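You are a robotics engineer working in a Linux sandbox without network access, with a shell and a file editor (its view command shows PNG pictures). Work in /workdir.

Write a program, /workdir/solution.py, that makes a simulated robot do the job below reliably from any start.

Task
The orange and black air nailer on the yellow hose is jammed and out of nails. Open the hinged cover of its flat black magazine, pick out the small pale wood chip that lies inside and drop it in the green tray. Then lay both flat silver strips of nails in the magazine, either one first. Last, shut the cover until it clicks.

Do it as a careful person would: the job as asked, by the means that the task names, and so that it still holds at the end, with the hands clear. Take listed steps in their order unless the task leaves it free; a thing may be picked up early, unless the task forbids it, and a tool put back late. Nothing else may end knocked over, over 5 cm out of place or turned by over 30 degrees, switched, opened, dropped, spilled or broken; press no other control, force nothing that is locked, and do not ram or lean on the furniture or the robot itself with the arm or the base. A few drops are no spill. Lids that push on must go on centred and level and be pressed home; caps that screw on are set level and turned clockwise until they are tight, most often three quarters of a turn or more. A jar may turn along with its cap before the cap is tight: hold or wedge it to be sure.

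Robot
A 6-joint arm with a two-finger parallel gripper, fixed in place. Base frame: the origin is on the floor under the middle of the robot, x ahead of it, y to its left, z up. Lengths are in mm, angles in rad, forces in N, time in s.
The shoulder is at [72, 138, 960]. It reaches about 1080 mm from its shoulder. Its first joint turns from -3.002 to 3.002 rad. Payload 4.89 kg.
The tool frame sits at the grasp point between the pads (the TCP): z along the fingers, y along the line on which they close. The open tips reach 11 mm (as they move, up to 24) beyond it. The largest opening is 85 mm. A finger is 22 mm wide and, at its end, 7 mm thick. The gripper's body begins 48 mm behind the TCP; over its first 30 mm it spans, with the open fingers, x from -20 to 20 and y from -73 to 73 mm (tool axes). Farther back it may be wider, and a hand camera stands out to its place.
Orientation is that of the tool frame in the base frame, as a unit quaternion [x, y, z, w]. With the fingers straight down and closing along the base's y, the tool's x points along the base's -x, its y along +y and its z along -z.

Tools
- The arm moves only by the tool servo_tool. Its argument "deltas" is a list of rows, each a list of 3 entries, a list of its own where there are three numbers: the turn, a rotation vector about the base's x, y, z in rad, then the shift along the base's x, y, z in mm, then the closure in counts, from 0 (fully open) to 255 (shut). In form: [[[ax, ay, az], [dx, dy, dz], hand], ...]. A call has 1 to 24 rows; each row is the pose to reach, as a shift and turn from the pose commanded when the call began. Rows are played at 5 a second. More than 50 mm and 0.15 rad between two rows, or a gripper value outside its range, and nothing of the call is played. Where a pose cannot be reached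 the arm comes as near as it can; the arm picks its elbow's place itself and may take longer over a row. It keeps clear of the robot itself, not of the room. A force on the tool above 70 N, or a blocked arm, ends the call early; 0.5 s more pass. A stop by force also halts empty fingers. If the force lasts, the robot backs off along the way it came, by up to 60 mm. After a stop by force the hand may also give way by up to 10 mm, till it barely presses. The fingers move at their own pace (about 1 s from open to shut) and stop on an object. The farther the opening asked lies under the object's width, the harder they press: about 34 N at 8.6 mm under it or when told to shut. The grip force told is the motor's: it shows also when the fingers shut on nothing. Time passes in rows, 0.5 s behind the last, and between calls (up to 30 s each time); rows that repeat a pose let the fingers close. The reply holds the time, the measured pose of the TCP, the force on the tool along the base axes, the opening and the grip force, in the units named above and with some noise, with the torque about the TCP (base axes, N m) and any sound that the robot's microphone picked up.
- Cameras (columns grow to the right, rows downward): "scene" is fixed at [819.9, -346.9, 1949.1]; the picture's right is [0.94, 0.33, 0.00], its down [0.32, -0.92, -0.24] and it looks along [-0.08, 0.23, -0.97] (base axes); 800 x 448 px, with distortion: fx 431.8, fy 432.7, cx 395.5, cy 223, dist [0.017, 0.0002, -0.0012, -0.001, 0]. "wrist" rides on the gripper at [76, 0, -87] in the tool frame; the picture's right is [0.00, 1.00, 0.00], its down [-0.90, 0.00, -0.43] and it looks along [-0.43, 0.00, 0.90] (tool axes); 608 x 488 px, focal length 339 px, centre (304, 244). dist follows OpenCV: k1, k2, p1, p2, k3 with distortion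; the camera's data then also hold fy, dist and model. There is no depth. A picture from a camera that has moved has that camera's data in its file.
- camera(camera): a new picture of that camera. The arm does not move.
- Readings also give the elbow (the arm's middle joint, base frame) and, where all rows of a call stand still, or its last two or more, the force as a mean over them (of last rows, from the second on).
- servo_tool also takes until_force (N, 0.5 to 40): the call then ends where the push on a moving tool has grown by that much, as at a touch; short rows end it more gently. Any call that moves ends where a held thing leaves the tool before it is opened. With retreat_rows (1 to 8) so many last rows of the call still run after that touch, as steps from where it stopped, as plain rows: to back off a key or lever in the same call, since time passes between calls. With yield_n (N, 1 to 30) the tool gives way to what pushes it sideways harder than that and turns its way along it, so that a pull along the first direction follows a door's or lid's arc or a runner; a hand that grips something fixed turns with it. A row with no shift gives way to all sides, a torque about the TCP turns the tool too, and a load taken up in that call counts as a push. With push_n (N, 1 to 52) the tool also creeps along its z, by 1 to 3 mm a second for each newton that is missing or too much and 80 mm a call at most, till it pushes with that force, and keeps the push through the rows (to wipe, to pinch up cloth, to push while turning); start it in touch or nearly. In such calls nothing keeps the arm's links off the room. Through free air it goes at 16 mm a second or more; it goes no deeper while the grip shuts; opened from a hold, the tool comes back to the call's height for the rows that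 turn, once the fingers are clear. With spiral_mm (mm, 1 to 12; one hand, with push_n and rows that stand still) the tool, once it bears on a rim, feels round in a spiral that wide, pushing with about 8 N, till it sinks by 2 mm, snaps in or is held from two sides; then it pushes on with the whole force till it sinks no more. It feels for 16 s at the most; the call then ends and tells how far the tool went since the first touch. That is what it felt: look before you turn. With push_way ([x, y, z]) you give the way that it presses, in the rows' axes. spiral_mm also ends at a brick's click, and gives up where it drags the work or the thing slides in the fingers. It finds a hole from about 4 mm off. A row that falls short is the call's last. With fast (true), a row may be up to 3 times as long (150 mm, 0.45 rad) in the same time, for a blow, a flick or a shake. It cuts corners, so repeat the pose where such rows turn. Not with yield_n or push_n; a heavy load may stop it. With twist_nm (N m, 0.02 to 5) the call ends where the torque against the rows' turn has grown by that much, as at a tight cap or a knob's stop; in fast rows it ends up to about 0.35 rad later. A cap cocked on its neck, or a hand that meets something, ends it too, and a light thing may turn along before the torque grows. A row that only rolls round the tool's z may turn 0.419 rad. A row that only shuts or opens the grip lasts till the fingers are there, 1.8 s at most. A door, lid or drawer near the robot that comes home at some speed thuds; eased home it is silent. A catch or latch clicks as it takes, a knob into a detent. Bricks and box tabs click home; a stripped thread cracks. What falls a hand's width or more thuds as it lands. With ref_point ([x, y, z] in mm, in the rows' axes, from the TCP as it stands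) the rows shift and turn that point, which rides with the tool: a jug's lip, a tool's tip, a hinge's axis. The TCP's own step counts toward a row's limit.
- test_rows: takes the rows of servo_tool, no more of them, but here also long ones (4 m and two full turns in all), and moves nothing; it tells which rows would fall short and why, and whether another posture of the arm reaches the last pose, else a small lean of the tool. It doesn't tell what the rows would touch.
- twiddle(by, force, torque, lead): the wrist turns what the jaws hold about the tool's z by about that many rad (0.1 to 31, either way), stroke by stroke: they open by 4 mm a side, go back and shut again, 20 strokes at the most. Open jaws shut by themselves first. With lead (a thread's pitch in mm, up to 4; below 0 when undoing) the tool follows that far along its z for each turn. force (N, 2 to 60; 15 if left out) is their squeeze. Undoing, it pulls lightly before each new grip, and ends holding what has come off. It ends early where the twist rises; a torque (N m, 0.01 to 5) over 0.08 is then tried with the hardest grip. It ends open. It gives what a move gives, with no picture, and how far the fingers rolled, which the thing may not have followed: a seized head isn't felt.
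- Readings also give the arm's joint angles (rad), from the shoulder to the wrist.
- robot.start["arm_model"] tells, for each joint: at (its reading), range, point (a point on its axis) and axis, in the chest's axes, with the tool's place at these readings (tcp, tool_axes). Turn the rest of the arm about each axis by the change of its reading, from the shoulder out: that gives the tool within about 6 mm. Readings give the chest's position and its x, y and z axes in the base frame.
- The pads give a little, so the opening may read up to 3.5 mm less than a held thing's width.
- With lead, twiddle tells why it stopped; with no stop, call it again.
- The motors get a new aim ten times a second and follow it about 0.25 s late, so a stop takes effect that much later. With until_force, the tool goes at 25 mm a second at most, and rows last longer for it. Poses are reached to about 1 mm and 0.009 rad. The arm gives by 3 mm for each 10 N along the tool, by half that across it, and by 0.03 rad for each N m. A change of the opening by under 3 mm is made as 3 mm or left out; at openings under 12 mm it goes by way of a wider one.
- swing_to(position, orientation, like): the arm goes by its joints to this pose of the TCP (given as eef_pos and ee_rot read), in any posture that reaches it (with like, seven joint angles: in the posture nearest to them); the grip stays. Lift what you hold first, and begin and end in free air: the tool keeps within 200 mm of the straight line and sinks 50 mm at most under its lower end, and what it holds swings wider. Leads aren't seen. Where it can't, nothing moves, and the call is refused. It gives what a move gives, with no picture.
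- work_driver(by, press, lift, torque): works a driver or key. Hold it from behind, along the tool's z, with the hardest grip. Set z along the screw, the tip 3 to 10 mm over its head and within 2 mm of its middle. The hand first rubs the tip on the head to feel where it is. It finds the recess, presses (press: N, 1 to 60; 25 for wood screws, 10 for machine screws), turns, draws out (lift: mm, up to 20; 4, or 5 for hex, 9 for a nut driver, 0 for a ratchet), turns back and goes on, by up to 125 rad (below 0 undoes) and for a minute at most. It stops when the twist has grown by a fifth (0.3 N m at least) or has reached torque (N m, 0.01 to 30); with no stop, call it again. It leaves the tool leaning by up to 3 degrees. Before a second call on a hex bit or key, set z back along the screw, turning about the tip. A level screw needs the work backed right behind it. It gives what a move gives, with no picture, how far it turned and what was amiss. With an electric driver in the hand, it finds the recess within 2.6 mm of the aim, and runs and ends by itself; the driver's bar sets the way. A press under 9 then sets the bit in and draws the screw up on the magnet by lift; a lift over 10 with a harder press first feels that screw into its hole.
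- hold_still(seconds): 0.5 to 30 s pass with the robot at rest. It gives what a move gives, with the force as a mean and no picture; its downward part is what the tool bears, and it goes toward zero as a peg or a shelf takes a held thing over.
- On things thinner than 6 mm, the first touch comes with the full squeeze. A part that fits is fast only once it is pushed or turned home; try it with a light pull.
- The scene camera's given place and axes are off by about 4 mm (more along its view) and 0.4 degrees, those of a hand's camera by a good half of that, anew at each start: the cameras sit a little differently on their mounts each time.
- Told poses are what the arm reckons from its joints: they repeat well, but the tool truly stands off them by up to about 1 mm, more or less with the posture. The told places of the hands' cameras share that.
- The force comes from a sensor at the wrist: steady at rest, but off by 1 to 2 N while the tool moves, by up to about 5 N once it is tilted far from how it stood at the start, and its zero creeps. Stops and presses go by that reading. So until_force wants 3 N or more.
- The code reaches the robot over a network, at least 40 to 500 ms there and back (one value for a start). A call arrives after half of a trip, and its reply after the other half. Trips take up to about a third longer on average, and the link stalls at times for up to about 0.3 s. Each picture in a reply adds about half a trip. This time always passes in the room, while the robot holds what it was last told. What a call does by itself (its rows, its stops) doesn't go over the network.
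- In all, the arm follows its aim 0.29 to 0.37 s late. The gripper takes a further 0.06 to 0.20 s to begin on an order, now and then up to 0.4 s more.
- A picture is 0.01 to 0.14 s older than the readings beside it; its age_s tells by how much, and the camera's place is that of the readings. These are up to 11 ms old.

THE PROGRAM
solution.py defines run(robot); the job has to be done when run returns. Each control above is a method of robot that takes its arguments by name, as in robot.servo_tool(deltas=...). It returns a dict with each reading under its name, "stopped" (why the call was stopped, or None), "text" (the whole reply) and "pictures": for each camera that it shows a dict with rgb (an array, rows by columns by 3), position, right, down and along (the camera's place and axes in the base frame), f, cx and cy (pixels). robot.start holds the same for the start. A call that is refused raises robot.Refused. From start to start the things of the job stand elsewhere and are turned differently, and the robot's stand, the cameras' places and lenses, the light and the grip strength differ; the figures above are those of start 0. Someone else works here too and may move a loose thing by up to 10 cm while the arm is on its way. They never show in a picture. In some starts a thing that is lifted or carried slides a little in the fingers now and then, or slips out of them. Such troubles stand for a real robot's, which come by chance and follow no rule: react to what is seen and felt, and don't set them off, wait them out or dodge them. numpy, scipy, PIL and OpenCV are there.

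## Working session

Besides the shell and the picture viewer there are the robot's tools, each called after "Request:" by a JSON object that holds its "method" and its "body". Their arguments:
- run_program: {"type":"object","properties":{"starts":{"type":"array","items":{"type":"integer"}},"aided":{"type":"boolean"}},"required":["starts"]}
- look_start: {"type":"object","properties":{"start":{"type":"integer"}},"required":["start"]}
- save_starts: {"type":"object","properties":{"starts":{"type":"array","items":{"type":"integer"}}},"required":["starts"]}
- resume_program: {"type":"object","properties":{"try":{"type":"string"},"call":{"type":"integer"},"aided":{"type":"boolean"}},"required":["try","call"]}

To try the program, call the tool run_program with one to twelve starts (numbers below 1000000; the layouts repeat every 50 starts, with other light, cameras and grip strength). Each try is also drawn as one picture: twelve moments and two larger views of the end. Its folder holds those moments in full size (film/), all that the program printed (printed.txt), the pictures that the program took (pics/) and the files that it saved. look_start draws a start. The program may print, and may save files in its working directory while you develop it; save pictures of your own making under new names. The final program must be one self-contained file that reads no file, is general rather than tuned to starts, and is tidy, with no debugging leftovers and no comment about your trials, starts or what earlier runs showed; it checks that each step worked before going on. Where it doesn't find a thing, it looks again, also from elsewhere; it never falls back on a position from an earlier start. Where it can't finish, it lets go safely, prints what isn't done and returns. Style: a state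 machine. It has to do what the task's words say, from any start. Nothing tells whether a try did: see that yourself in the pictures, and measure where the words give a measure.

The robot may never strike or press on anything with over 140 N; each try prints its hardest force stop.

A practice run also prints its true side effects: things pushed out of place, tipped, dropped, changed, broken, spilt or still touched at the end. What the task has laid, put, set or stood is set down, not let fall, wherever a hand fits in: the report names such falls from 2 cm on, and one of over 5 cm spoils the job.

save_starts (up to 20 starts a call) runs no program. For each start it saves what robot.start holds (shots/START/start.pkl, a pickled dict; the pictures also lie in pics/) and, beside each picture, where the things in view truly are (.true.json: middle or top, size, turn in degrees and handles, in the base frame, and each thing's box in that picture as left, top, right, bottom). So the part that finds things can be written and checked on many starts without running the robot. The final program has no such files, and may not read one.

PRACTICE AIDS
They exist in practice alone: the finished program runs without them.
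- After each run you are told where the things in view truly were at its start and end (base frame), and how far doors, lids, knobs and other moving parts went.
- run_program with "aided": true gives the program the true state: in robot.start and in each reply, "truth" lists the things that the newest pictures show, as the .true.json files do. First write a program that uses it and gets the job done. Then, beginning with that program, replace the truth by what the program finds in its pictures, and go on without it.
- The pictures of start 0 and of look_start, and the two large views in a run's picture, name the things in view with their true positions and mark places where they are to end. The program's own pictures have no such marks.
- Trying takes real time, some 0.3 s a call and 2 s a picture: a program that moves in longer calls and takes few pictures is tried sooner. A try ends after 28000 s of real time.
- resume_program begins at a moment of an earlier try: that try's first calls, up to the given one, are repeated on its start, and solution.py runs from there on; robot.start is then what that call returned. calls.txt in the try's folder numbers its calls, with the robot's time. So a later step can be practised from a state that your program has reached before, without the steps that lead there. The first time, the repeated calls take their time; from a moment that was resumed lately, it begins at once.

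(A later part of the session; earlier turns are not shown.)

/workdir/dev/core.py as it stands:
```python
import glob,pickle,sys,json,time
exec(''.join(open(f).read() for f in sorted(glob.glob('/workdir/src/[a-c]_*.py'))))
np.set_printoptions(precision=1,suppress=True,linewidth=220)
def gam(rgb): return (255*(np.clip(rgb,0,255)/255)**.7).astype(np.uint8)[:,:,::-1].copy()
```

Request:
{"method": "run_program", "body": {"starts": [30,31,32,33,34,35,36,37,38,39]}}

```text
start 30: the program ran to its end; ended at 228 s after 124 calls; force stops 0; side effects: none; picture: runs/028_start30/film.png
truly, at the start (base frame, mm): nailer magazine cover middle [831.0, -144.0, 918.0], turned to -0.0 degrees (shut 0.0, open 95.0); sorting tray middle [1021.0, 70.0, 897.0], turned 50.0 degrees; brad strip middle [631.0, -307.0, 881.0], turned 24.0 degrees; nailer magazine top [820.0, -148.0, 900.0], turned 90.0 degrees; brad strip middle [749.0, -415.0, 881.0], turned 107.0 degrees; brad nailer trigger middle [770.0, -208.0, 910.0], slid to -0.0 (shut 0.0, open 6.0); brad nailer middle [803.0, -204.0, 909.0], turned 90.0 degrees
truly, at the end (base frame, mm): nailer magazine cover middle [831.0, -143.0, 918.0], turned to -0.0 degrees (shut 0.0, open 95.0); wood chip middle [1017.0, 68.0, 885.0], turned -157.0 degrees; sorting tray middle [1021.0, 70.0, 897.0], turned 50.0 degrees; nailer magazine top [820.0, -146.0, 900.0], turned 90.0 degrees; brad nailer trigger middle [770.0, -207.0, 910.0], slid to -0.0 (shut 0.0, open 6.0); brad nailer middle [803.0, -203.0, 909.0], turned 90.0 degrees; nailing block middle [680.0, 50.0, 899.0], turned -10.0 degrees; blow gun trigger middle [891.0, -425.0, 892.0], slid to -0.0 (shut 0.0, open 8.0); blow gun middle [911.0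, -385.0, 892.0], turned 75.0 degrees; walnut panel middle [1080.0, -150.0, 889.0], turned 0.0 degrees
truly, parts that move: nailer magazine cover turns from 0 (shut) to 95 (open) degrees: -0 at the start, -0 to 95 on the way, -0 at the end; brad nailer trigger slides from 0 (shut) to 6 (open) mm: -0 at the start, -0 to -0 on the way, -0 at the end; blow gun trigger slides from 0 (shut) to 8 (open) mm: -0 at the start, -0 to -0 on the way, -0 at the end
Done.

start 31: the program ran to its end; ended at 239 s after 123 calls; force stops 0; side effects: none; picture: runs/028_start31/film.png
truly, at the start (base frame, mm): nailer magazine cover middle [881.0, -194.0, 918.0], turned to -0.0 degrees (shut 0.0, open 95.0); sorting tray middle [1049.0, -46.0, 897.0], turned -4.0 degrees; brad strip middle [658.0, -232.0, 881.0], turned -4.0 degrees; nailer magazine top [870.0, -198.0, 900.0], turned 90.0 degrees; brad strip middle [775.0, -457.0, 881.0], turned 71.0 degrees
truly, at the end (base frame, mm): nailer magazine cover middle [879.0, -192.0, 918.0], turned to -0.0 degrees (shut 0.0, open 95.0); wood chip middle [1061.0, -45.0, 885.0], turned -158.0 degrees; sorting tray middle [1049.0, -46.0, 897.0], turned -4.0 degrees; nailer magazine top [869.0, -196.0, 900.0], turned 90.0 degrees; brad nailer trigger middle [819.0, -257.0, 910.0], slid to -0.0 (shut 0.0, open 6.0); brad nailer middle [852.0, -252.0, 909.0], turned 90.0 degrees; nailing block middle [730.0, 0.0, 899.0], turned -10.0 degrees; blow gun middle [961.0, -435.0, 892.0], turned 75.0 degrees; walnut panel middle [1130.0, -200.0, 889.0], turned 0.0 degrees
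truly, parts that move: nailer magazine cover turns from 0 (shut) to 95 (open) degrees: -0 at the start, -0 to 95 on the way, -0 at the end; brad nailer trigger slides from 0 (shut) to 6 (open) mm: -0 at the start, -0 to -0 on the way, -0 at the end; blow gun trigger slides from 0 (shut) to 8 (open) mm: -0 at the start, -0 to -0 on the way, -0 at the end
Done.

start 32: the program ran to its end; ended at 211 s after 122 calls; force stops 0; side effects: none; picture: runs/028_start32/film.png
truly, at the start (base frame, mm): nailer magazine cover middle [831.0, -144.0, 918.0], turned to -0.0 degrees (shut 0.0, open 95.0); sorting tray middle [923.0, 40.0, 897.0], turned -31.0 degrees; brad strip middle [636.0, -416.0, 881.0], turned -127.0 degrees; nailer magazine top [820.0, -148.0, 900.0], turned 90.0 degrees; brad strip middle [643.0, -176.0, 881.0], turned -11.0 degrees; nailing block middle [680.0, 50.0, 899.0], turned -10.0 degrees; spare charger middle [730.0, 270.0, 905.0], turned -94.0 degrees
truly, at the end (base frame, mm): nailer magazine cover middle [830.0, -143.0, 918.0], turned to -0.0 degrees (shut 0.0, open 95.0); wood chip middle [926.0, 36.0, 885.0], turned -148.0 degrees; sorting tray middle [923.0, 40.0, 897.0], turned -31.0 degrees; nailer magazine top [820.0, -146.0, 900.0], turned 91.0 degrees; brad nailer trigger middle [770.0, -207.0, 910.0], slid to -0.0 (shut 0.0, open 6.0); brad nailer middle [803.0, -203.0, 909.0], turned 91.0 degrees; nailing block middle [680.0, 50.0, 899.0], turned -10.0 degrees; blow gun trigger middle [890.0, -425.0, 892.0], slid to -0.0 (shut 0.0, open 8.0); blow gun middle [911.0, -385.0, 892.0], turned 75.0 degrees; walnut panel middle [1080.0, -150.0, 889.0], turned 0.0 degrees
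truly, parts that move: nailer magazine cover turns from 0 (shut) to 95 (open) degrees: -0 at the start, -0 to 95 on the way, -0 at the end; brad nailer trigger slides from 0 (shut) to 6 (open) mm: -0 at the start, -0 to -0 on the way, -0 at the end; blow gun trigger slides from 0 (shut) to 8 (open) mm: -0 at the start, -0 to -0 on the way, -0 at the end
Done.

start 33: the program ran to its end; ended at 228 s after 122 calls; force stops 0; side effects: none; picture: runs/028_start33/film.png
truly, at the start (base frame, mm): nailer magazine cover middle [831.0, -144.0, 918.0], turned to -0.0 degrees (shut 0.0, open 95.0); sorting tray middle [946.0, 79.0, 897.0], turned 21.0 degrees; brad strip middle [624.0, -285.0, 881.0], turned -50.0 degrees; nailer magazine top [820.0, -148.0, 900.0], turned 90.0 degrees; brad strip middle [711.0, -416.0, 881.0], turned -127.0 degrees; nailing block middle [680.0, 50.0, 899.0], turned -10.0 degrees; spare charger middle [730.0, 270.0, 905.0], turned -94.0 degrees
truly, at the end (base frame, mm): nailer magazine cover middle [831.0, -142.0, 918.0], turned to -0.0 degrees (shut 0.0, open 95.0); wood chip middle [949.0, 72.0, 885.0], turned -144.0 degrees; sorting tray middle [946.0, 79.0, 897.0], turned 21.0 degrees; nailer magazine top [820.0, -145.0, 900.0], turned 90.0 degrees; brad nailer trigger middle [771.0, -206.0, 910.0], slid to -0.0 (shut 0.0, open 6.0); brad nailer middle [804.0, -201.0, 909.0], turned 90.0 degrees; nailing block middle [680.0, 50.0, 899.0], turned -10.0 degrees; blow gun trigger middle [890.0, -425.0, 892.0], slid to -0.0 (shut 0.0, open 8.0); walnut panel middle [1080.0, -150.0, 889.0], turned 0.0 degrees; blow gun middle [911.0, -385.0, 892.0], turned 75.0 degrees
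truly, parts that move: nailer magazine cover turns from 0 (shut) to 95 (open) degrees: -0 at the start, -0 to 95 on the way, -0 at the end; brad nailer trigger slides from 0 (shut) to 6 (open) mm: -0 at the start, -0 to -0 on the way, -0 at the end; blow gun trigger slides from 0 (shut) to 8 (open) mm: -0 at the start, -0 to -0 on the way, -0 at the end
Done.

start 34: the program ran to its end; ended at 242 s after 125 calls; force stops 0; side effects: none; picture: runs/028_start34/film.png
truly, at the start (base frame, mm): nailer magazine cover middle [781.0, -94.0, 918.0], turned to -0.0 degrees (shut 0.0, open 95.0); sorting tray middle [1007.0, 127.0, 897.0], turned 150.0 degrees; brad strip middle [637.0, -293.0, 881.0], turned -90.0 degrees; nailer magazine top [770.0, -98.0, 900.0], turned 90.0 degrees; brad strip middle [643.0, -389.0, 881.0], turned -86.0 degrees; nailing block middle [630.0, 100.0, 899.0], turned -10.0 degrees; spare charger middle [680.0, 320.0, 905.0], turned -94.0 degrees
truly, at the end (base frame, mm): nailer magazine cover middle [781.0, -92.0, 918.0], turned to -0.0 degrees (shut 0.0, open 95.0); wood chip middle [1004.0, 132.0, 885.0], turned -127.0 degrees; sorting tray middle [1007.0, 127.0, 897.0], turned 150.0 degrees; nailer magazine top [770.0, -96.0, 900.0], turned 90.0 degrees; brad nailer trigger middle [721.0, -157.0, 910.0], slid to -0.0 (shut 0.0, open 6.0); brad nailer middle [754.0, -152.0, 909.0], turned 90.0 degrees; nailing block middle [630.0, 100.0, 899.0], turned -10.0 degrees; walnut panel middle [1030.0, -100.0, 889.0], turned 0.0 degrees; blow gun middle [861.0, -335.0, 892.0], turned 75.0 degrees
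truly, parts that move: nailer magazine cover turns from 0 (shut) to 95 (open) degrees: -0 at the start, -0 to 95 on the way, -0 at the end; brad nailer trigger slides from 0 (shut) to 6 (open) mm: -0 at the start, -0 to -0 on the way, -0 at the end; blow gun trigger slides from 0 (shut) to 8 (open) mm: -0 at the start, -0 to -0 on the way, -0 at the end
Done.

start 35: the program ran to its end; ended at 261 s after 150 calls; force stops 0; side effects: none; picture: runs/028_start35/film.png
truly, at the start (base frame, mm): nailer magazine cover middle [881.0, -144.0, 918.0], turned to -0.0 degrees (shut 0.0, open 95.0); sorting tray middle [1038.0, 69.0, 897.0], turned 163.0 degrees; brad strip middle [687.0, -329.0, 881.0], turned 28.0 degrees; nailer magazine top [870.0, -148.0, 900.0], turned 90.0 degrees; brad strip middle [700.0, -405.0, 881.0], turned -90.0 degrees
truly, at the end (base frame, mm): nailer magazine cover middle [881.0, -142.0, 918.0], turned to -0.0 degrees (shut 0.0, open 95.0); wood chip middle [1031.0, 73.0, 885.0], turned -121.0 degrees; sorting tray middle [1038.0, 69.0, 897.0], turned 163.0 degrees; nailer magazine top [870.0, -145.0, 900.0], turned 91.0 degrees; brad nailer trigger middle [820.0, -206.0, 910.0], slid to -0.0 (shut 0.0, open 6.0); brad nailer middle [853.0, -201.0, 909.0], turned 91.0 degrees; nailing block middle [730.0, 50.0, 899.0], turned -10.0 degrees; blow gun trigger middle [940.0, -425.0, 892.0], slid to -0.0 (shut 0.0, open 8.0); walnut panel middle [1130.0, -150.0, 889.0], turned 0.0 degrees; blow gun middle [961.0, -385.0, 892.0], turned 75.0 degrees
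truly, parts that move: nailer magazine cover turns from 0 (shut) to 95 (open) degrees: -0 at the start, -0 to 95 on the way, -0 at the end; brad nailer trigger slides from 0 (shut) to 6 (open) mm: -0 at the start, -0 to -0 on the way, -0 at the end; blow gun trigger slides from 0 (shut) to 8 (open) mm: -0 at the start, -0 to -0 on the way, -0 at the end
Done.

start 36: the program ran to its end; ended at 249 s after 141 calls; force stops 0; side effects: none; picture: runs/028_start36/film.png
truly, at the start (base frame, mm): nailer magazine cover middle [781.0, -144.0, 918.0], turned to -0.0 degrees (shut 0.0, open 95.0); sorting tray middle [973.0, 47.0, 897.0], turned 4.0 degrees; brad strip middle [597.0, -201.0, 881.0], turned -164.0 degrees; nailer magazine top [770.0, -148.0, 900.0], turned 90.0 degrees; brad strip middle [673.0, -395.0, 881.0], turned -7.0 degrees; nailing block middle [630.0, 50.0, 899.0], turned -10.0 degrees; brad nailer trigger middle [720.0, -208.0, 910.0], slid to -0.0 (shut 0.0, open 6.0); spare charger middle [680.0, 270.0, 905.0], turned -94.0 degrees; brad nailer middle [753.0, -204.0, 909.0], turned 90.0 degrees
truly, at the end (base frame, mm): nailer magazine cover middle [781.0, -142.0, 918.0], turned to -0.0 degrees (shut 0.0, open 95.0); wood chip middle [970.0, 44.0, 885.0], turned -147.0 degrees; sorting tray middle [973.0, 47.0, 897.0], turned 4.0 degrees; nailer magazine top [770.0, -146.0, 900.0], turned 90.0 degrees; brad nailer trigger middle [720.0, -207.0, 910.0], slid to -0.0 (shut 0.0, open 6.0); brad nailer middle [753.0, -202.0, 909.0], turned 90.0 degrees; blow gun trigger middle [840.0, -425.0, 892.0], slid to -0.0 (shut 0.0, open 8.0); walnut panel middle [1030.0, -150.0, 889.0], turned 0.0 degrees; blow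 gun middle [861.0, -385.0, 892.0], turned 75.0 degrees
truly, parts that move: nailer magazine cover turns from 0 (shut) to 95 (open) degrees: -0 at the start, -0 to 95 on the way, -0 at the end; brad nailer trigger slides from 0 (shut) to 6 (open) mm: -0 at the start, -0 to -0 on the way, -0 at the end; blow gun trigger slides from 0 (shut) to 8 (open) mm: -0 at the start, -0 to -0 on the way, -0 at the end
Done.

start 37: the program ran to its end; ended at 220 s after 121 calls; force stops 0; side effects: none; picture: runs/028_start37/film.png
truly, at the start (base frame, mm): nailer magazine cover middle [831.0, -144.0, 918.0], turned to -0.0 degrees (shut 0.0, open 95.0); sorting tray middle [998.0, 84.0, 897.0], turned 16.0 degrees; brad strip middle [620.0, -275.0, 881.0], turned 69.0 degrees; nailer magazine top [820.0, -148.0, 900.0], turned 90.0 degrees; brad strip middle [633.0, -421.0, 881.0], turned -84.0 degrees; brad nailer trigger middle [770.0, -208.0, 910.0], slid to -0.0 (shut 0.0, open 6.0); brad nailer middle [803.0, -204.0, 909.0], turned 90.0 degrees
truly, at the end (base frame, mm): nailer magazine cover middle [831.0, -143.0, 918.0], turned to -0.0 degrees (shut 0.0, open 95.0); wood chip middle [994.0, 93.0, 885.0], turned -142.0 degrees; sorting tray middle [998.0, 84.0, 897.0], turned 16.0 degrees; nailer magazine top [820.0, -146.0, 900.0], turned 90.0 degrees; brad nailer trigger middle [770.0, -207.0, 910.0], slid to -0.0 (shut 0.0, open 6.0); brad nailer middle [803.0, -202.0, 909.0], turned 90.0 degrees; nailing block middle [680.0, 50.0, 899.0], turned -10.0 degrees; blow gun trigger middle [890.0, -425.0, 892.0], slid to -0.0 (shut 0.0, open 8.0); blow gun middle [911.0, -385.0, 892.0], turned 75.0 degrees; walnut panel middle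 [1080.0, -150.0, 889.0], turned 0.0 degrees
truly, parts that move: nailer magazine cover turns from 0 (shut) to 95 (open) degrees: -0 at the start, -0 to 95 on the way, -0 at the end; brad nailer trigger slides from 0 (shut) to 6 (open) mm: -0 at the start, -0 to -0 on the way, -0 at the end; blow gun trigger slides from 0 (shut) to 8 (open) mm: -0 at the start, -0 to -0 on the way, -0 at the end
Done.

start 38: the program ran to its end; ended at 267 s after 122 calls; force stops 0; side effects: none; picture: runs/028_start38/film.png
truly, at the start (base frame, mm): nailer magazine cover middle [781.0, -144.0, 918.0], turned to -0.0 degrees (shut 0.0, open 95.0); sorting tray middle [921.0, 38.0, 897.0], turned -180.0 degrees; brad strip middle [571.0, -208.0, 881.0], turned -27.0 degrees; nailer magazine top [770.0, -148.0, 900.0], turned 90.0 degrees; brad strip middle [615.0, -433.0, 881.0], turned -86.0 degrees; nailing block middle [630.0, 50.0, 899.0], turned -10.0 degrees; brad nailer trigger middle [720.0, -208.0, 910.0], slid to -0.0 (shut 0.0, open 6.0); brad nailer middle [753.0, -204.0, 909.0], turned 90.0 degrees
truly, at the end (base frame, mm): nailer magazine cover middle [781.0, -141.0, 918.0], turned to -0.0 degrees (shut 0.0, open 95.0); wood chip middle [929.0, 45.0, 885.0], turned -148.0 degrees; sorting tray middle [921.0, 38.0, 897.0], turned -180.0 degrees; nailer magazine top [770.0, -145.0, 900.0], turned 90.0 degrees; brad nailer trigger middle [720.0, -206.0, 910.0], slid to -0.0 (shut 0.0, open 6.0); brad nailer middle [753.0, -201.0, 909.0], turned 90.0 degrees; nailing block middle [630.0, 50.0, 899.0], turned -10.0 degrees; blow gun trigger middle [841.0, -425.0, 892.0], slid to -0.0 (shut 0.0, open 8.0); walnut panel middle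 [1030.0, -150.0, 889.0], turned 0.0 degrees; blow gun middle [861.0, -385.0, 892.0], turned 75.0 degrees
truly, parts that move: nailer magazine cover turns from 0 (shut) to 95 (open) degrees: -0 at the start, -0 to 95 on the way, -0 at the end; brad nailer trigger slides from 0 (shut) to 6 (open) mm: -0 at the start, -0 to -0 on the way, -0 at the end; blow gun trigger slides from 0 (shut) to 8 (open) mm: -0 at the start, -0 to -0 on the way, -0 at the end
Done.

start 39: the program ran to its end; ended at 266 s after 135 calls; force stops 0; side effects: none; picture: runs/028_start39/film.png
truly, at the start (base frame, mm): nailer magazine cover middle [781.0, -144.0, 918.0], turned to -0.0 degrees (shut 0.0, open 95.0); sorting tray middle [932.0, 32.0, 897.0], turned 26.0 degrees; brad strip middle [607.0, -394.0, 881.0], turned -60.0 degrees; nailer magazine top [770.0, -148.0, 900.0], turned 90.0 degrees; brad strip middle [588.0, -273.0, 881.0], turned 19.0 degrees; brad nailer trigger middle [720.0, -208.0, 910.0], slid to -0.0 (shut 0.0, open 6.0); brad nailer middle [753.0, -204.0, 909.0], turned 90.0 degrees; nailing block middle [630.0, 50.0, 899.0], turned -10.0 degrees
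truly, at the end (base frame, mm): nailer magazine cover middle [781.0, -142.0, 918.0], turned to -0.0 degrees (shut 0.0, open 95.0); wood chip middle [928.0, 28.0, 885.0], turned -145.0 degrees; sorting tray middle [932.0, 32.0, 897.0], turned 26.0 degrees; nailer magazine top [770.0, -146.0, 900.0], turned 90.0 degrees; brad nailer trigger middle [720.0, -206.0, 910.0], slid to -0.0 (shut 0.0, open 6.0); brad nailer middle [753.0, -202.0, 909.0], turned 90.0 degrees; nailing block middle [630.0, 50.0, 899.0], turned -10.0 degrees; blow gun middle [861.0, -385.0, 892.0], turned 75.0 degrees; walnut panel middle [1030.0, -150.0, 889.0], turned 0.0 degrees
truly, parts that move: nailer magazine cover turns from 0 (shut) to 95 (open) degrees: -0 at the start, -0 to 95 on the way, -0 at the end; brad nailer trigger slides from 0 (shut) to 6 (open) mm: -0 at the start, -0 to -0 on the way, -0 at the end; blow gun trigger slides from 0 (shut) to 8 (open) mm: -0 at the start, -0 to -0 on the way, -0 at the end
Done.
```

```bash
cd /workdir && md5sum solution.py && ls && cat dev/verify.py && python dev/verify.py "028*"
```

```text
f991f2f6852adfcc93ef6aa71410bb21  solution.py
dev
lg.sh
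mk.sh
pics
runs
shots
solution.py
src
start0
summ.py
v
# per run: last close picture into the tray, magazine before shutting, and the end
exec(open('/workdir/dev/core.py').read())
rows=[]
for r in sorted(glob.glob('/workdir/runs/'+sys.argv[1])):
    fs=sorted(glob.glob(r+'/pics/*_wrist.png')); P=[(cv2.imread(f),json.load(open(f[:-3]+'json'))) for f in fs]
    def green(im):
        rgb=im[:,:,::-1].astype(np.float32); return (redness(cv2.blur(rgb,(5,5)))<-0.9)
    share=[green(im).mean() if m['position'][2]<1130 else 0 for im,m in P]
    k=[i for i,s in enumerate(share) if s>min(0.12,0.6*max(share))][-1]
    im=P[k][0]; ys,xs=np.nonzero(ndimage.binary_opening(green(im),iterations=4)); cy,cx=int(np.clip(ys.mean(),150,338)),int(np.clip(xs.mean(),150,458))
    a=cv2.resize(im[cy-150:cy+150,cx-150:cx+150],(200,200),interpolation=cv2.INTER_AREA)
    j=[i for i,(im,m) in enumerate(P[:-1]) if m['right'][0]>0.95 and m['position'][2]<1135][-1]
    b=cv2.resize(P[j][0][60:260,140:480],(340,200))
    t=np.hstack([a,b]); t=(255*(t/255.)**.75).astype(np.uint8); cv2.putText(t,r.split('start')[-1],(3,15),0,0.55,(255,255,255),2); rows.append(t)
while len(rows)%2: rows.append(rows[0]*0)
cv2.imwrite('v/a.png',np.vstack([np.hstack(rows[i:i+2]) for i in range(0,len(rows),2)]))
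```

View /workdir/v/a.png

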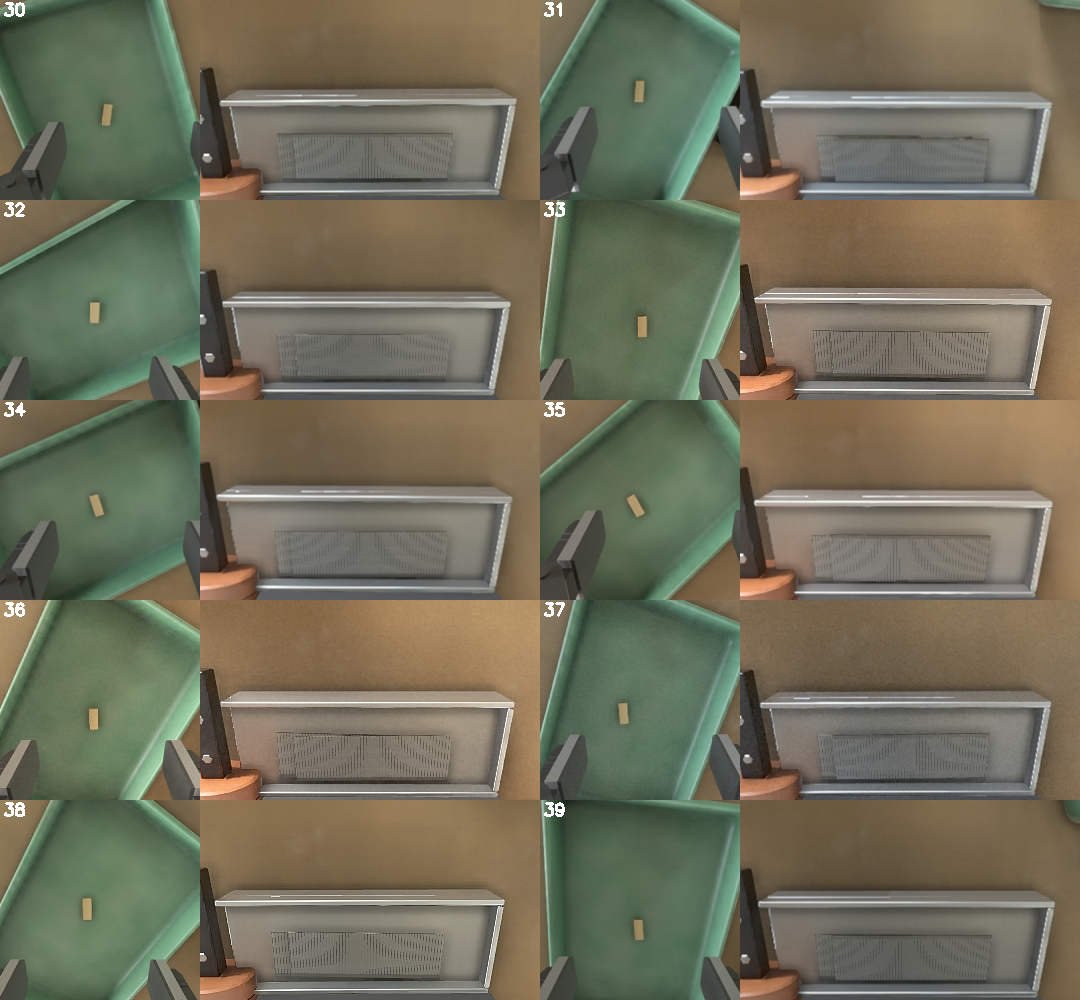

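Request:
{"method": "run_program", "body": {"starts": [40,41,42,43,44,45,46,47,48,49]}}

```text
start 40: the program ran to its end; ended at 214 s after 123 calls; force stops 0; side effects: none; picture: runs/029_start40/film.png
truly, at the start (base frame, mm): nailer magazine cover middle [831.0, -94.0, 918.0], turned to -0.0 degrees (shut 0.0, open 95.0); sorting tray middle [907.0, 103.0, 897.0], turned 14.0 degrees; brad strip middle [609.0, -300.0, 881.0], turned -12.0 degrees; nailer magazine top [820.0, -98.0, 900.0], turned 90.0 degrees; brad strip middle [627.0, -188.0, 881.0], turned -180.0 degrees; brad nailer trigger middle [770.0, -158.0, 910.0], slid to -0.0 (shut 0.0, open 6.0); brad nailer middle [803.0, -154.0, 909.0], turned 90.0 degrees; nailing block middle [680.0, 100.0, 899.0], turned -10.0 degrees
truly, at the end (base frame, mm): nailer magazine cover middle [831.0, -91.0, 918.0], turned to -0.0 degrees (shut 0.0, open 95.0); wood chip middle [908.0, 115.0, 885.0], turned -144.0 degrees; sorting tray middle [907.0, 103.0, 897.0], turned 14.0 degrees; nailer magazine top [820.0, -95.0, 900.0], turned 91.0 degrees; brad nailer trigger middle [770.0, -156.0, 910.0], slid to -0.0 (shut 0.0, open 6.0); brad nailer middle [803.0, -151.0, 909.0], turned 91.0 degrees; nailing block middle [680.0, 100.0, 899.0], turned -10.0 degrees; blow gun trigger middle [891.0, -375.0, 892.0], slid to -0.0 (shut 0.0, open 8.0); walnut panel middle [1080.0, -100.0, 889.0], turned 0.0 degrees; blow gun middle [911.0, -335.0, 892.0], turned 75.0 degrees
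truly, parts that move: nailer magazine cover turns from 0 (shut) to 95 (open) degrees: -0 at the start, -0 to 95 on the way, -0 at the end; brad nailer trigger slides from 0 (shut) to 6 (open) mm: -0 at the start, -0 to -0 on the way, -0 at the end; blow gun trigger slides from 0 (shut) to 8 (open) mm: -0 at the start, -0 to -0 on the way, -0 at the end
Done.

start 41: the program ran to its end; ended at 232 s after 121 calls; force stops 0; side effects: none; picture: runs/029_start41/film.png
truly, at the start (base frame, mm): nailer magazine cover middle [831.0, -144.0, 918.0], turned to -0.0 degrees (shut 0.0, open 95.0); sorting tray middle [1009.0, 74.0, 897.0], turned -10.0 degrees; brad strip middle [650.0, -360.0, 881.0], turned -88.0 degrees; nailer magazine top [820.0, -148.0, 900.0], turned 90.0 degrees; brad strip middle [670.0, -414.0, 881.0], turned 73.0 degrees; nailing block middle [680.0, 50.0, 899.0], turned -10.0 degrees; spare charger middle [730.0, 270.0, 905.0], turned -94.0 degrees
truly, at the end (base frame, mm): nailer magazine cover middle [830.0, -141.0, 918.0], turned to -0.0 degrees (shut 0.0, open 95.0); wood chip middle [996.0, 85.0, 885.0], turned -143.0 degrees; sorting tray middle [1009.0, 74.0, 897.0], turned -10.0 degrees; nailer magazine top [820.0, -145.0, 900.0], turned 91.0 degrees; brad nailer trigger middle [770.0, -206.0, 910.0], slid to -0.0 (shut 0.0, open 6.0); brad nailer middle [803.0, -201.0, 909.0], turned 91.0 degrees; nailing block middle [680.0, 50.0, 899.0], turned -10.0 degrees; blow gun trigger middle [890.0, -425.0, 892.0], slid to -0.0 (shut 0.0, open 8.0); walnut panel middle [1080.0, -150.0, 889.0], turned 0.0 degrees; blow gun middle [911.0, -385.0, 892.0], turned 75.0 degrees
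truly, parts that move: nailer magazine cover turns from 0 (shut) to 95 (open) degrees: -0 at the start, -0 to 95 on the way, -0 at the end; brad nailer trigger slides from 0 (shut) to 6 (open) mm: -0 at the start, -0 to -0 on the way, -0 at the end; blow gun trigger slides from 0 (shut) to 8 (open) mm: -0 at the start, -0 to -0 on the way, -0 at the end; ground fault reset button slides from 0 (shut) to 3 (open) mm: -0 at the start, -0 to -0 on the way, -0 at the end
Done.

start 42: the program ran to its end; ended at 255 s after 140 calls; force stops 0; side effects: none; picture: runs/029_start42/film.png
truly, at the start (base frame, mm): nailer magazine cover middle [781.0, -144.0, 918.0], turned to -0.0 degrees (shut 0.0, open 95.0); sorting tray middle [898.0, 101.0, 897.0], turned 166.0 degrees; brad strip middle [562.0, -268.0, 881.0], turned 147.0 degrees; nailer magazine top [770.0, -148.0, 900.0], turned 90.0 degrees; brad strip middle [588.0, -440.0, 881.0], turned 104.0 degrees; brad nailer trigger middle [720.0, -208.0, 910.0], slid to -0.0 (shut 0.0, open 6.0); brad nailer middle [753.0, -204.0, 909.0], turned 90.0 degrees; nailing block middle [630.0, 50.0, 899.0], turned -10.0 degrees
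truly, at the end (base frame, mm): nailer magazine cover middle [780.0, -143.0, 918.0], turned to -0.0 degrees (shut 0.0, open 95.0); wood chip middle [895.0, 107.0, 885.0], turned -158.0 degrees; sorting tray middle [898.0, 101.0, 897.0], turned 166.0 degrees; nailer magazine top [769.0, -147.0, 900.0], turned 91.0 degrees; brad nailer trigger middle [720.0, -208.0, 910.0], slid to -0.0 (shut 0.0, open 6.0); brad nailer middle [753.0, -203.0, 909.0], turned 91.0 degrees; nailing block middle [630.0, 50.0, 899.0], turned -10.0 degrees; blow gun trigger middle [840.0, -425.0, 892.0], slid to -0.0 (shut 0.0, open 8.0); blow gun middle [861.0, -385.0, 892.0], turned 75.0 degrees; walnut panel middle [1030.0, -150.0, 889.0], turned 0.0 degrees
truly, parts that move: nailer magazine cover turns from 0 (shut) to 95 (open) degrees: -0 at the start, -0 to 95 on the way, -0 at the end; brad nailer trigger slides from 0 (shut) to 6 (open) mm: -0 at the start, -0 to -0 on the way, -0 at the end; blow gun trigger slides from 0 (shut) to 8 (open) mm: -0 at the start, -0 to -0 on the way, -0 at the end
Done.

start 43: the program ran to its end; ended at 261 s after 121 calls; force stops 0; side effects: none; picture: runs/029_start43/film.png
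truly, at the start (base frame, mm): nailer magazine cover middle [881.0, -144.0, 918.0], turned to -0.0 degrees (shut 0.0, open 95.0); sorting tray middle [983.0, 112.0, 897.0], turned 168.0 degrees; brad strip middle [693.0, -225.0, 881.0], turned -24.0 degrees; nailer magazine top [870.0, -148.0, 900.0], turned 90.0 degrees; brad strip middle [706.0, -357.0, 881.0], turned -84.0 degrees; nailing block middle [730.0, 50.0, 899.0], turned -10.0 degrees; brad nailer trigger middle [820.0, -208.0, 910.0], slid to -0.0 (shut 0.0, open 6.0); brad nailer middle [853.0, -204.0, 909.0], turned 90.0 degrees; spare charger middle [780.0, 270.0, 905.0], turned -94.0 degrees
truly, at the end (base frame, mm): nailer magazine cover middle [881.0, -143.0, 918.0], turned to -0.0 degrees (shut 0.0, open 95.0); wood chip middle [988.0, 109.0, 885.0], turned -136.0 degrees; sorting tray middle [983.0, 112.0, 897.0], turned 168.0 degrees; nailer magazine top [870.0, -146.0, 900.0], turned 91.0 degrees; brad nailer trigger middle [820.0, -207.0, 910.0], slid to -0.0 (shut 0.0, open 6.0); brad nailer middle [853.0, -202.0, 909.0], turned 91.0 degrees; nailing block middle [730.0, 50.0, 899.0], turned -10.0 degrees; blow gun trigger middle [941.0, -425.0, 892.0], slid to -0.0 (shut 0.0, open 8.0); blow gun middle [961.0, -385.0, 892.0], turned 75.0 degrees; walnut panel middle [1130.0, -150.0, 889.0], turned 0.0 degrees
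truly, parts that move: nailer magazine cover turns from 0 (shut) to 95 (open) degrees: -0 at the start, -0 to 95 on the way, -0 at the end; brad nailer trigger slides from 0 (shut) to 6 (open) mm: -0 at the start, -0 to -0 on the way, -0 at the end; blow gun trigger slides from 0 (shut) to 8 (open) mm: -0 at the start, -0 to -0 on the way, -0 at the end
Done.

start 44: the program ran to its end; ended at 255 s after 138 calls; force stops 0; side effects: none; picture: runs/029_start44/film.png
truly, at the start (base frame, mm): nailer magazine cover middle [781.0, -144.0, 918.0], turned to -0.0 degrees (shut 0.0, open 95.0); sorting tray middle [942.0, 34.0, 897.0], turned 174.0 degrees; brad strip middle [572.0, -195.0, 881.0], turned 158.0 degrees; nailer magazine top [770.0, -148.0, 900.0], turned 90.0 degrees; brad strip middle [688.0, -382.0, 881.0], turned 7.0 degrees; brad nailer trigger middle [720.0, -208.0, 910.0], slid to -0.0 (shut 0.0, open 6.0); brad nailer middle [753.0, -204.0, 909.0], turned 90.0 degrees; nailing block middle [630.0, 50.0, 899.0], turned -10.0 degrees
truly, at the end (base frame, mm): nailer magazine cover middle [781.0, -141.0, 918.0], turned to -0.0 degrees (shut 0.0, open 95.0); wood chip middle [940.0, 31.0, 885.0], turned -147.0 degrees; sorting tray middle [942.0, 34.0, 897.0], turned 174.0 degrees; nailer magazine top [770.0, -144.0, 900.0], turned 91.0 degrees; brad nailer trigger middle [720.0, -205.0, 910.0], slid to -0.0 (shut 0.0, open 6.0); brad nailer middle [753.0, -200.0, 909.0], turned 91.0 degrees; nailing block middle [630.0, 50.0, 899.0], turned -10.0 degrees; blow gun trigger middle [840.0, -425.0, 892.0], slid to -0.0 (shut 0.0, open 8.0); walnut panel middle [1030.0, -150.0, 889.0], turned 0.0 degrees; blow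 gun middle [861.0, -385.0, 892.0], turned 75.0 degrees
truly, parts that move: nailer magazine cover turns from 0 (shut) to 95 (open) degrees: -0 at the start, -0 to 95 on the way, -0 at the end; brad nailer trigger slides from 0 (shut) to 6 (open) mm: -0 at the start, -0 to -0 on the way, -0 at the end; blow gun trigger slides from 0 (shut) to 8 (open) mm: -0 at the start, -0 to -0 on the way, -0 at the end
Done.

start 45: the program ran to its end; ended at 324 s after 164 calls; force stops 0; side effects: none; picture: runs/029_start45/film.png
truly, at the start (base frame, mm): nailer magazine cover middle [831.0, -94.0, 918.0], turned to -0.0 degrees (shut 0.0, open 95.0); sorting tray middle [1081.0, 123.0, 897.0], turned 123.0 degrees; brad strip middle [644.0, -344.0, 881.0], turned 163.0 degrees; nailer magazine top [820.0, -98.0, 900.0], turned 90.0 degrees; brad strip middle [740.0, -389.0, 881.0], turned 81.0 degrees; brad nailer trigger middle [770.0, -158.0, 910.0], slid to -0.0 (shut 0.0, open 6.0); brad nailer middle [803.0, -154.0, 909.0], turned 90.0 degrees
truly, at the end (base frame, mm): nailer magazine cover middle [830.0, -92.0, 918.0], turned to -0.0 degrees (shut 0.0, open 95.0); wood chip middle [1090.0, 120.0, 888.0], turned -165.0 degrees; sorting tray middle [1081.0, 123.0, 897.0], turned 123.0 degrees; nailer magazine top [819.0, -95.0, 900.0], turned 91.0 degrees; brad nailer trigger middle [770.0, -156.0, 910.0], slid to -0.0 (shut 0.0, open 6.0); brad nailer middle [803.0, -151.0, 909.0], turned 91.0 degrees; nailing block middle [680.0, 100.0, 899.0], turned -10.0 degrees; blow gun trigger middle [891.0, -375.0, 892.0], slid to -0.0 (shut 0.0, open 8.0); blow gun middle [911.0, -335.0, 892.0], turned 75.0 degrees; walnut panel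 middle [1080.0, -100.0, 889.0], turned 0.0 degrees
truly, parts that move: nailer magazine cover turns from 0 (shut) to 95 (open) degrees: -0 at the start, -0 to 95 on the way, -0 at the end; brad nailer trigger slides from 0 (shut) to 6 (open) mm: -0 at the start, -0 to -0 on the way, -0 at the end; blow gun trigger slides from 0 (shut) to 8 (open) mm: -0 at the start, -0 to -0 on the way, -0 at the end
Done.

start 46: the program ran to its end; ended at 241 s after 139 calls; force stops 0; side effects: none; picture: runs/029_start46/film.png
truly, at the start (base frame, mm): nailer magazine cover middle [831.0, -144.0, 918.0], turned to -0.0 degrees (shut 0.0, open 95.0); sorting tray middle [1079.0, 58.0, 897.0], turned -96.0 degrees; brad strip middle [637.0, -172.0, 881.0], turned -22.0 degrees; nailer magazine top [820.0, -148.0, 900.0], turned 90.0 degrees; brad strip middle [689.0, -379.0, 881.0], turned -57.0 degrees
truly, at the end (base frame, mm): nailer magazine cover middle [832.0, -142.0, 918.0], turned to -0.0 degrees (shut 0.0, open 95.0); wood chip middle [1121.0, 10.0, 885.0], turned -26.0 degrees; sorting tray middle [1079.0, 58.0, 897.0], turned -96.0 degrees; nailer magazine top [821.0, -146.0, 900.0], turned 90.0 degrees; brad nailer trigger middle [771.0, -207.0, 910.0], slid to -0.0 (shut 0.0, open 6.0); brad nailer middle [804.0, -202.0, 909.0], turned 90.0 degrees; nailing block middle [680.0, 50.0, 899.0], turned -10.0 degrees; blow gun trigger middle [890.0, -425.0, 892.0], slid to -0.0 (shut 0.0, open 8.0); walnut panel middle [1080.0, -150.0, 889.0], turned 0.0 degrees; blow gun middle [911.0, -385.0, 892.0], turned 75.0 degrees
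truly, parts that move: nailer magazine cover turns from 0 (shut) to 95 (open) degrees: -0 at the start, -0 to 95 on the way, -0 at the end; brad nailer trigger slides from 0 (shut) to 6 (open) mm: -0 at the start, -0 to -0 on the way, -0 at the end; blow gun trigger slides from 0 (shut) to 8 (open) mm: -0 at the start, -0 to -0 on the way, -0 at the end
The chip was not delivered; looking for it.
Done.

start 47: the program ran to its end; ended at 261 s after 137 calls; force stops 0; side effects: none; picture: runs/029_start47/film.png
truly, at the start (base frame, mm): nailer magazine cover middle [831.0, -144.0, 918.0], turned to -0.0 degrees (shut 0.0, open 95.0); sorting tray middle [1078.0, 74.0, 897.0], turned 86.0 degrees; brad strip middle [624.0, -281.0, 881.0], turned 29.0 degrees; nailer magazine top [820.0, -148.0, 900.0], turned 90.0 degrees; brad strip middle [720.0, -370.0, 881.0], turned 130.0 degrees
truly, at the end (base frame, mm): nailer magazine cover middle [830.0, -142.0, 918.0], turned to -0.0 degrees (shut 0.0, open 95.0); wood chip middle [1083.0, 82.0, 885.0], turned -116.0 degrees; sorting tray middle [1078.0, 74.0, 897.0], turned 86.0 degrees; nailer magazine top [819.0, -146.0, 900.0], turned 91.0 degrees; brad nailer trigger middle [770.0, -207.0, 910.0], slid to -0.0 (shut 0.0, open 6.0); brad nailer middle [803.0, -202.0, 909.0], turned 91.0 degrees; nailing block middle [680.0, 50.0, 899.0], turned -10.0 degrees; blow gun trigger middle [891.0, -425.0, 892.0], slid to -0.0 (shut 0.0, open 8.0); blow gun middle [911.0, -385.0, 892.0], turned 75.0 degrees; walnut panel middle [1080.0, -150.0, 889.0], turned 0.0 degrees
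truly, parts that move: nailer magazine cover turns from 0 (shut) to 95 (open) degrees: -0 at the start, -0 to 95 on the way, -0 at the end; brad nailer trigger slides from 0 (shut) to 6 (open) mm: -0 at the start, -0 to -0 on the way, -0 at the end; blow gun trigger slides from 0 (shut) to 8 (open) mm: -0 at the start, -0 to -0 on the way, -0 at the end
Done.

start 48: the program ran to its end; ended at 237 s after 124 calls; force stops 0; side effects: none; picture: runs/029_start48/film.png
truly, at the start (base frame, mm): nailer magazine cover middle [831.0, -144.0, 918.0], turned to -0.0 degrees (shut 0.0, open 95.0); sorting tray middle [999.0, 66.0, 897.0], turned 5.0 degrees; brad strip middle [786.0, -378.0, 881.0], turned 177.0 degrees; nailer magazine top [820.0, -148.0, 900.0], turned 90.0 degrees; brad strip middle [664.0, -437.0, 881.0], turned 76.0 degrees; nailing block middle [680.0, 50.0, 899.0], turned -10.0 degrees; brad nailer trigger middle [770.0, -208.0, 910.0], slid to -0.0 (shut 0.0, open 6.0); brad nailer middle [803.0, -204.0, 909.0], turned 90.0 degrees
truly, at the end (base frame, mm): nailer magazine cover middle [831.0, -142.0, 918.0], turned to -0.0 degrees (shut 0.0, open 95.0); wood chip middle [996.0, 67.0, 888.0], turned -118.0 degrees; sorting tray middle [999.0, 66.0, 897.0], turned 5.0 degrees; nailer magazine top [820.0, -145.0, 900.0], turned 91.0 degrees; brad nailer trigger middle [771.0, -206.0, 910.0], slid to -0.0 (shut 0.0, open 6.0); brad nailer middle [804.0, -202.0, 909.0], turned 91.0 degrees; nailing block middle [680.0, 50.0, 899.0], turned -10.0 degrees; blow gun trigger middle [890.0, -425.0, 892.0], slid to -0.0 (shut 0.0, open 8.0); walnut panel middle [1080.0, -150.0, 889.0], turned 0.0 degrees; blow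 gun middle [911.0, -385.0, 892.0], turned 75.0 degrees
truly, parts that move: nailer magazine cover turns from 0 (shut) to 95 (open) degrees: -0 at the start, -0 to 95 on the way, -0 at the end; brad nailer trigger slides from 0 (shut) to 6 (open) mm: -0 at the start, -0 to -0 on the way, -0 at the end; blow gun trigger slides from 0 (shut) to 8 (open) mm: -0 at the start, -0 to -0 on the way, -0 at the end
Done.

start 49: the program ran to its end; ended at 227 s after 127 calls; force stops 0; side effects: none; picture: runs/029_start49/film.png
truly, at the start (base frame, mm): nailer magazine cover middle [781.0, -144.0, 918.0], turned to -0.0 degrees (shut 0.0, open 95.0); sorting tray middle [952.0, 78.0, 897.0], turned 174.0 degrees; brad strip middle [554.0, -515.0, 881.0], turned -9.0 degrees; nailer magazine top [770.0, -148.0, 900.0], turned 90.0 degrees; brad strip middle [600.0, -405.0, 881.0], turned -90.0 degrees; nailing block middle [630.0, 50.0, 899.0], turned -10.0 degrees; spare charger middle [680.0, 270.0, 905.0], turned -94.0 degrees; brad nailer trigger middle [720.0, -208.0, 910.0], slid to -0.0 (shut 0.0, open 6.0); brad nailer middle [753.0, -204.0, 909.0], turned 90.0 degrees
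truly, at the end (base frame, mm): nailer magazine cover middle [780.0, -142.0, 918.0], turned to -0.0 degrees (shut 0.0, open 95.0); wood chip middle [951.0, 67.0, 885.0], turned -147.0 degrees; sorting tray middle [952.0, 78.0, 897.0], turned 174.0 degrees; nailer magazine top [769.0, -145.0, 900.0], turned 91.0 degrees; brad nailer trigger middle [720.0, -207.0, 910.0], slid to -0.0 (shut 0.0, open 6.0); brad nailer middle [753.0, -202.0, 909.0], turned 91.0 degrees; nailing block middle [630.0, 50.0, 899.0], turned -10.0 degrees; blow gun trigger middle [841.0, -425.0, 892.0], slid to -0.0 (shut 0.0, open 8.0); blow gun middle [861.0, -385.0, 892.0], turned 75.0 degrees; walnut panel middle [1030.0, -150.0, 889.0], turned 0.0 degrees
truly, parts that move: nailer magazine cover turns from 0 (shut) to 95 (open) degrees: -0 at the start, -0 to 95 on the way, -0 at the end; brad nailer trigger slides from 0 (shut) to 6 (open) mm: -0 at the start, -0 to -0 on the way, -0 at the end; blow gun trigger slides from 0 (shut) to 8 (open) mm: -0 at the start, -0 to -0 on the way, -0 at the end
Done.
```

```bash
cd /workdir && python dev/verify.py "029*" && cat runs/029_start46/printed.txt && cat runs/029_start46/calls.txt | head -70 && ls runs/029_start46/pics | head -80
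```

```text
The chip was not delivered; looking for it.
Done.
1 0.1 s camera
2 4.1 s servo_tool
3 4.2 s camera
4 5.5 s servo_tool
5 5.5 s camera
6 9.3 s servo_tool
7 9.3 s camera
8 13.1 s servo_tool
9 13.1 s camera
10 16.9 s servo_tool
11 16.9 s camera
12 19.9 s servo_tool
13 19.9 s camera
14 21.6 s servo_tool
15 23.3 s servo_tool
16 24.6 s servo_tool
17 24.6 s camera
18 27.4 s servo_tool
19 29.2 s servo_tool
20 33.5 s servo_tool
21 35.2 s servo_tool
22 36.7 s servo_tool
23 36.7 s camera
24 39.7 s servo_tool
25 43.4 s servo_tool
26 45.0 s servo_tool
27 45.9 s servo_tool
28 48.4 s servo_tool
29 48.5 s camera
30 50.2 s servo_tool
31 50.2 s camera
32 53.0 s servo_tool
33 55.0 s servo_tool
34 57.1 s servo_tool
35 58.8 s servo_tool
36 58.8 s camera
37 61.4 s servo_tool
38 63.5 s servo_tool
39 65.2 s servo_tool
40 66.1 s servo_tool
41 68.5 s servo_tool
42 68.6 s camera
43 74.3 s servo_tool
44 75.6 s servo_tool
45 75.6 s camera
46 77.2 s servo_tool
47 77.3 s camera
48 79.0 s servo_tool
49 81.5 s servo_tool
50 82.4 s servo_tool
51 84.0 s servo_tool
52 85.5 s servo_tool
53 85.6 s camera
54 87.2 s servo_tool
55 90.8 s servo_tool
56 92.1 s servo_tool
57 93.2 s servo_tool
58 96.0 s servo_tool
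59 96.1 s camera
60 101.8 s servo_tool
61 103.1 s servo_tool
62 103.2 s camera
63 107.0 s servo_tool
64 107.0 s camera
65 110.1 s servo_tool
66 110.1 s camera
67 114.3 s servo_tool
68 114.3 s camera
69 117.9 s servo_tool
70 117.9 s camera
000_scene.json
000_scene.png
000_wrist.json
000_wrist.png
001_scene.json
001_scene.png
003_wrist.json
003_wrist.png
006_wrist.json
006_wrist.png
008_wrist.json
008_wrist.png
011_wrist.json
011_wrist.png
013_wrist.json
013_wrist.png
016_wrist.json
016_wrist.png
020_wrist.json
020_wrist.png
028_wrist.json
028_wrist.png
036_wrist.json
036_wrist.png
039_wrist.json
039_wrist.png
045_wrist.json
045_wrist.png
053_wrist.json
053_wrist.png
057_wrist.json
057_wrist.png
059_wrist.json
059_wrist.png
066_scene.json
066_scene.png
074_wrist.json
074_wrist.png
078_wrist.json
078_wrist.png
080_wrist.json
080_wrist.png
083_wrist.json
083_wrist.png
085_wrist.json
085_wrist.png
088_wrist.json
088_wrist.png
090_wrist.json
090_wrist.png
092_wrist.json
092_wrist.png
103_wrist.json
103_wrist.png
111_wrist.json
111_wrist.png
120_wrist.json
120_wrist.png
123_wrist.json
123_wrist.png
125_wrist.json
125_wrist.png
127_wrist.json
127_wrist.png
138_wrist.json
138_wrist.png
146_wrist.json
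146_wrist.png
155_wrist.json
155_wrist.png
158_wrist.json
158_wrist.png
160_wrist.json
160_wrist.png
169_wrist.json
169_wrist.png
```

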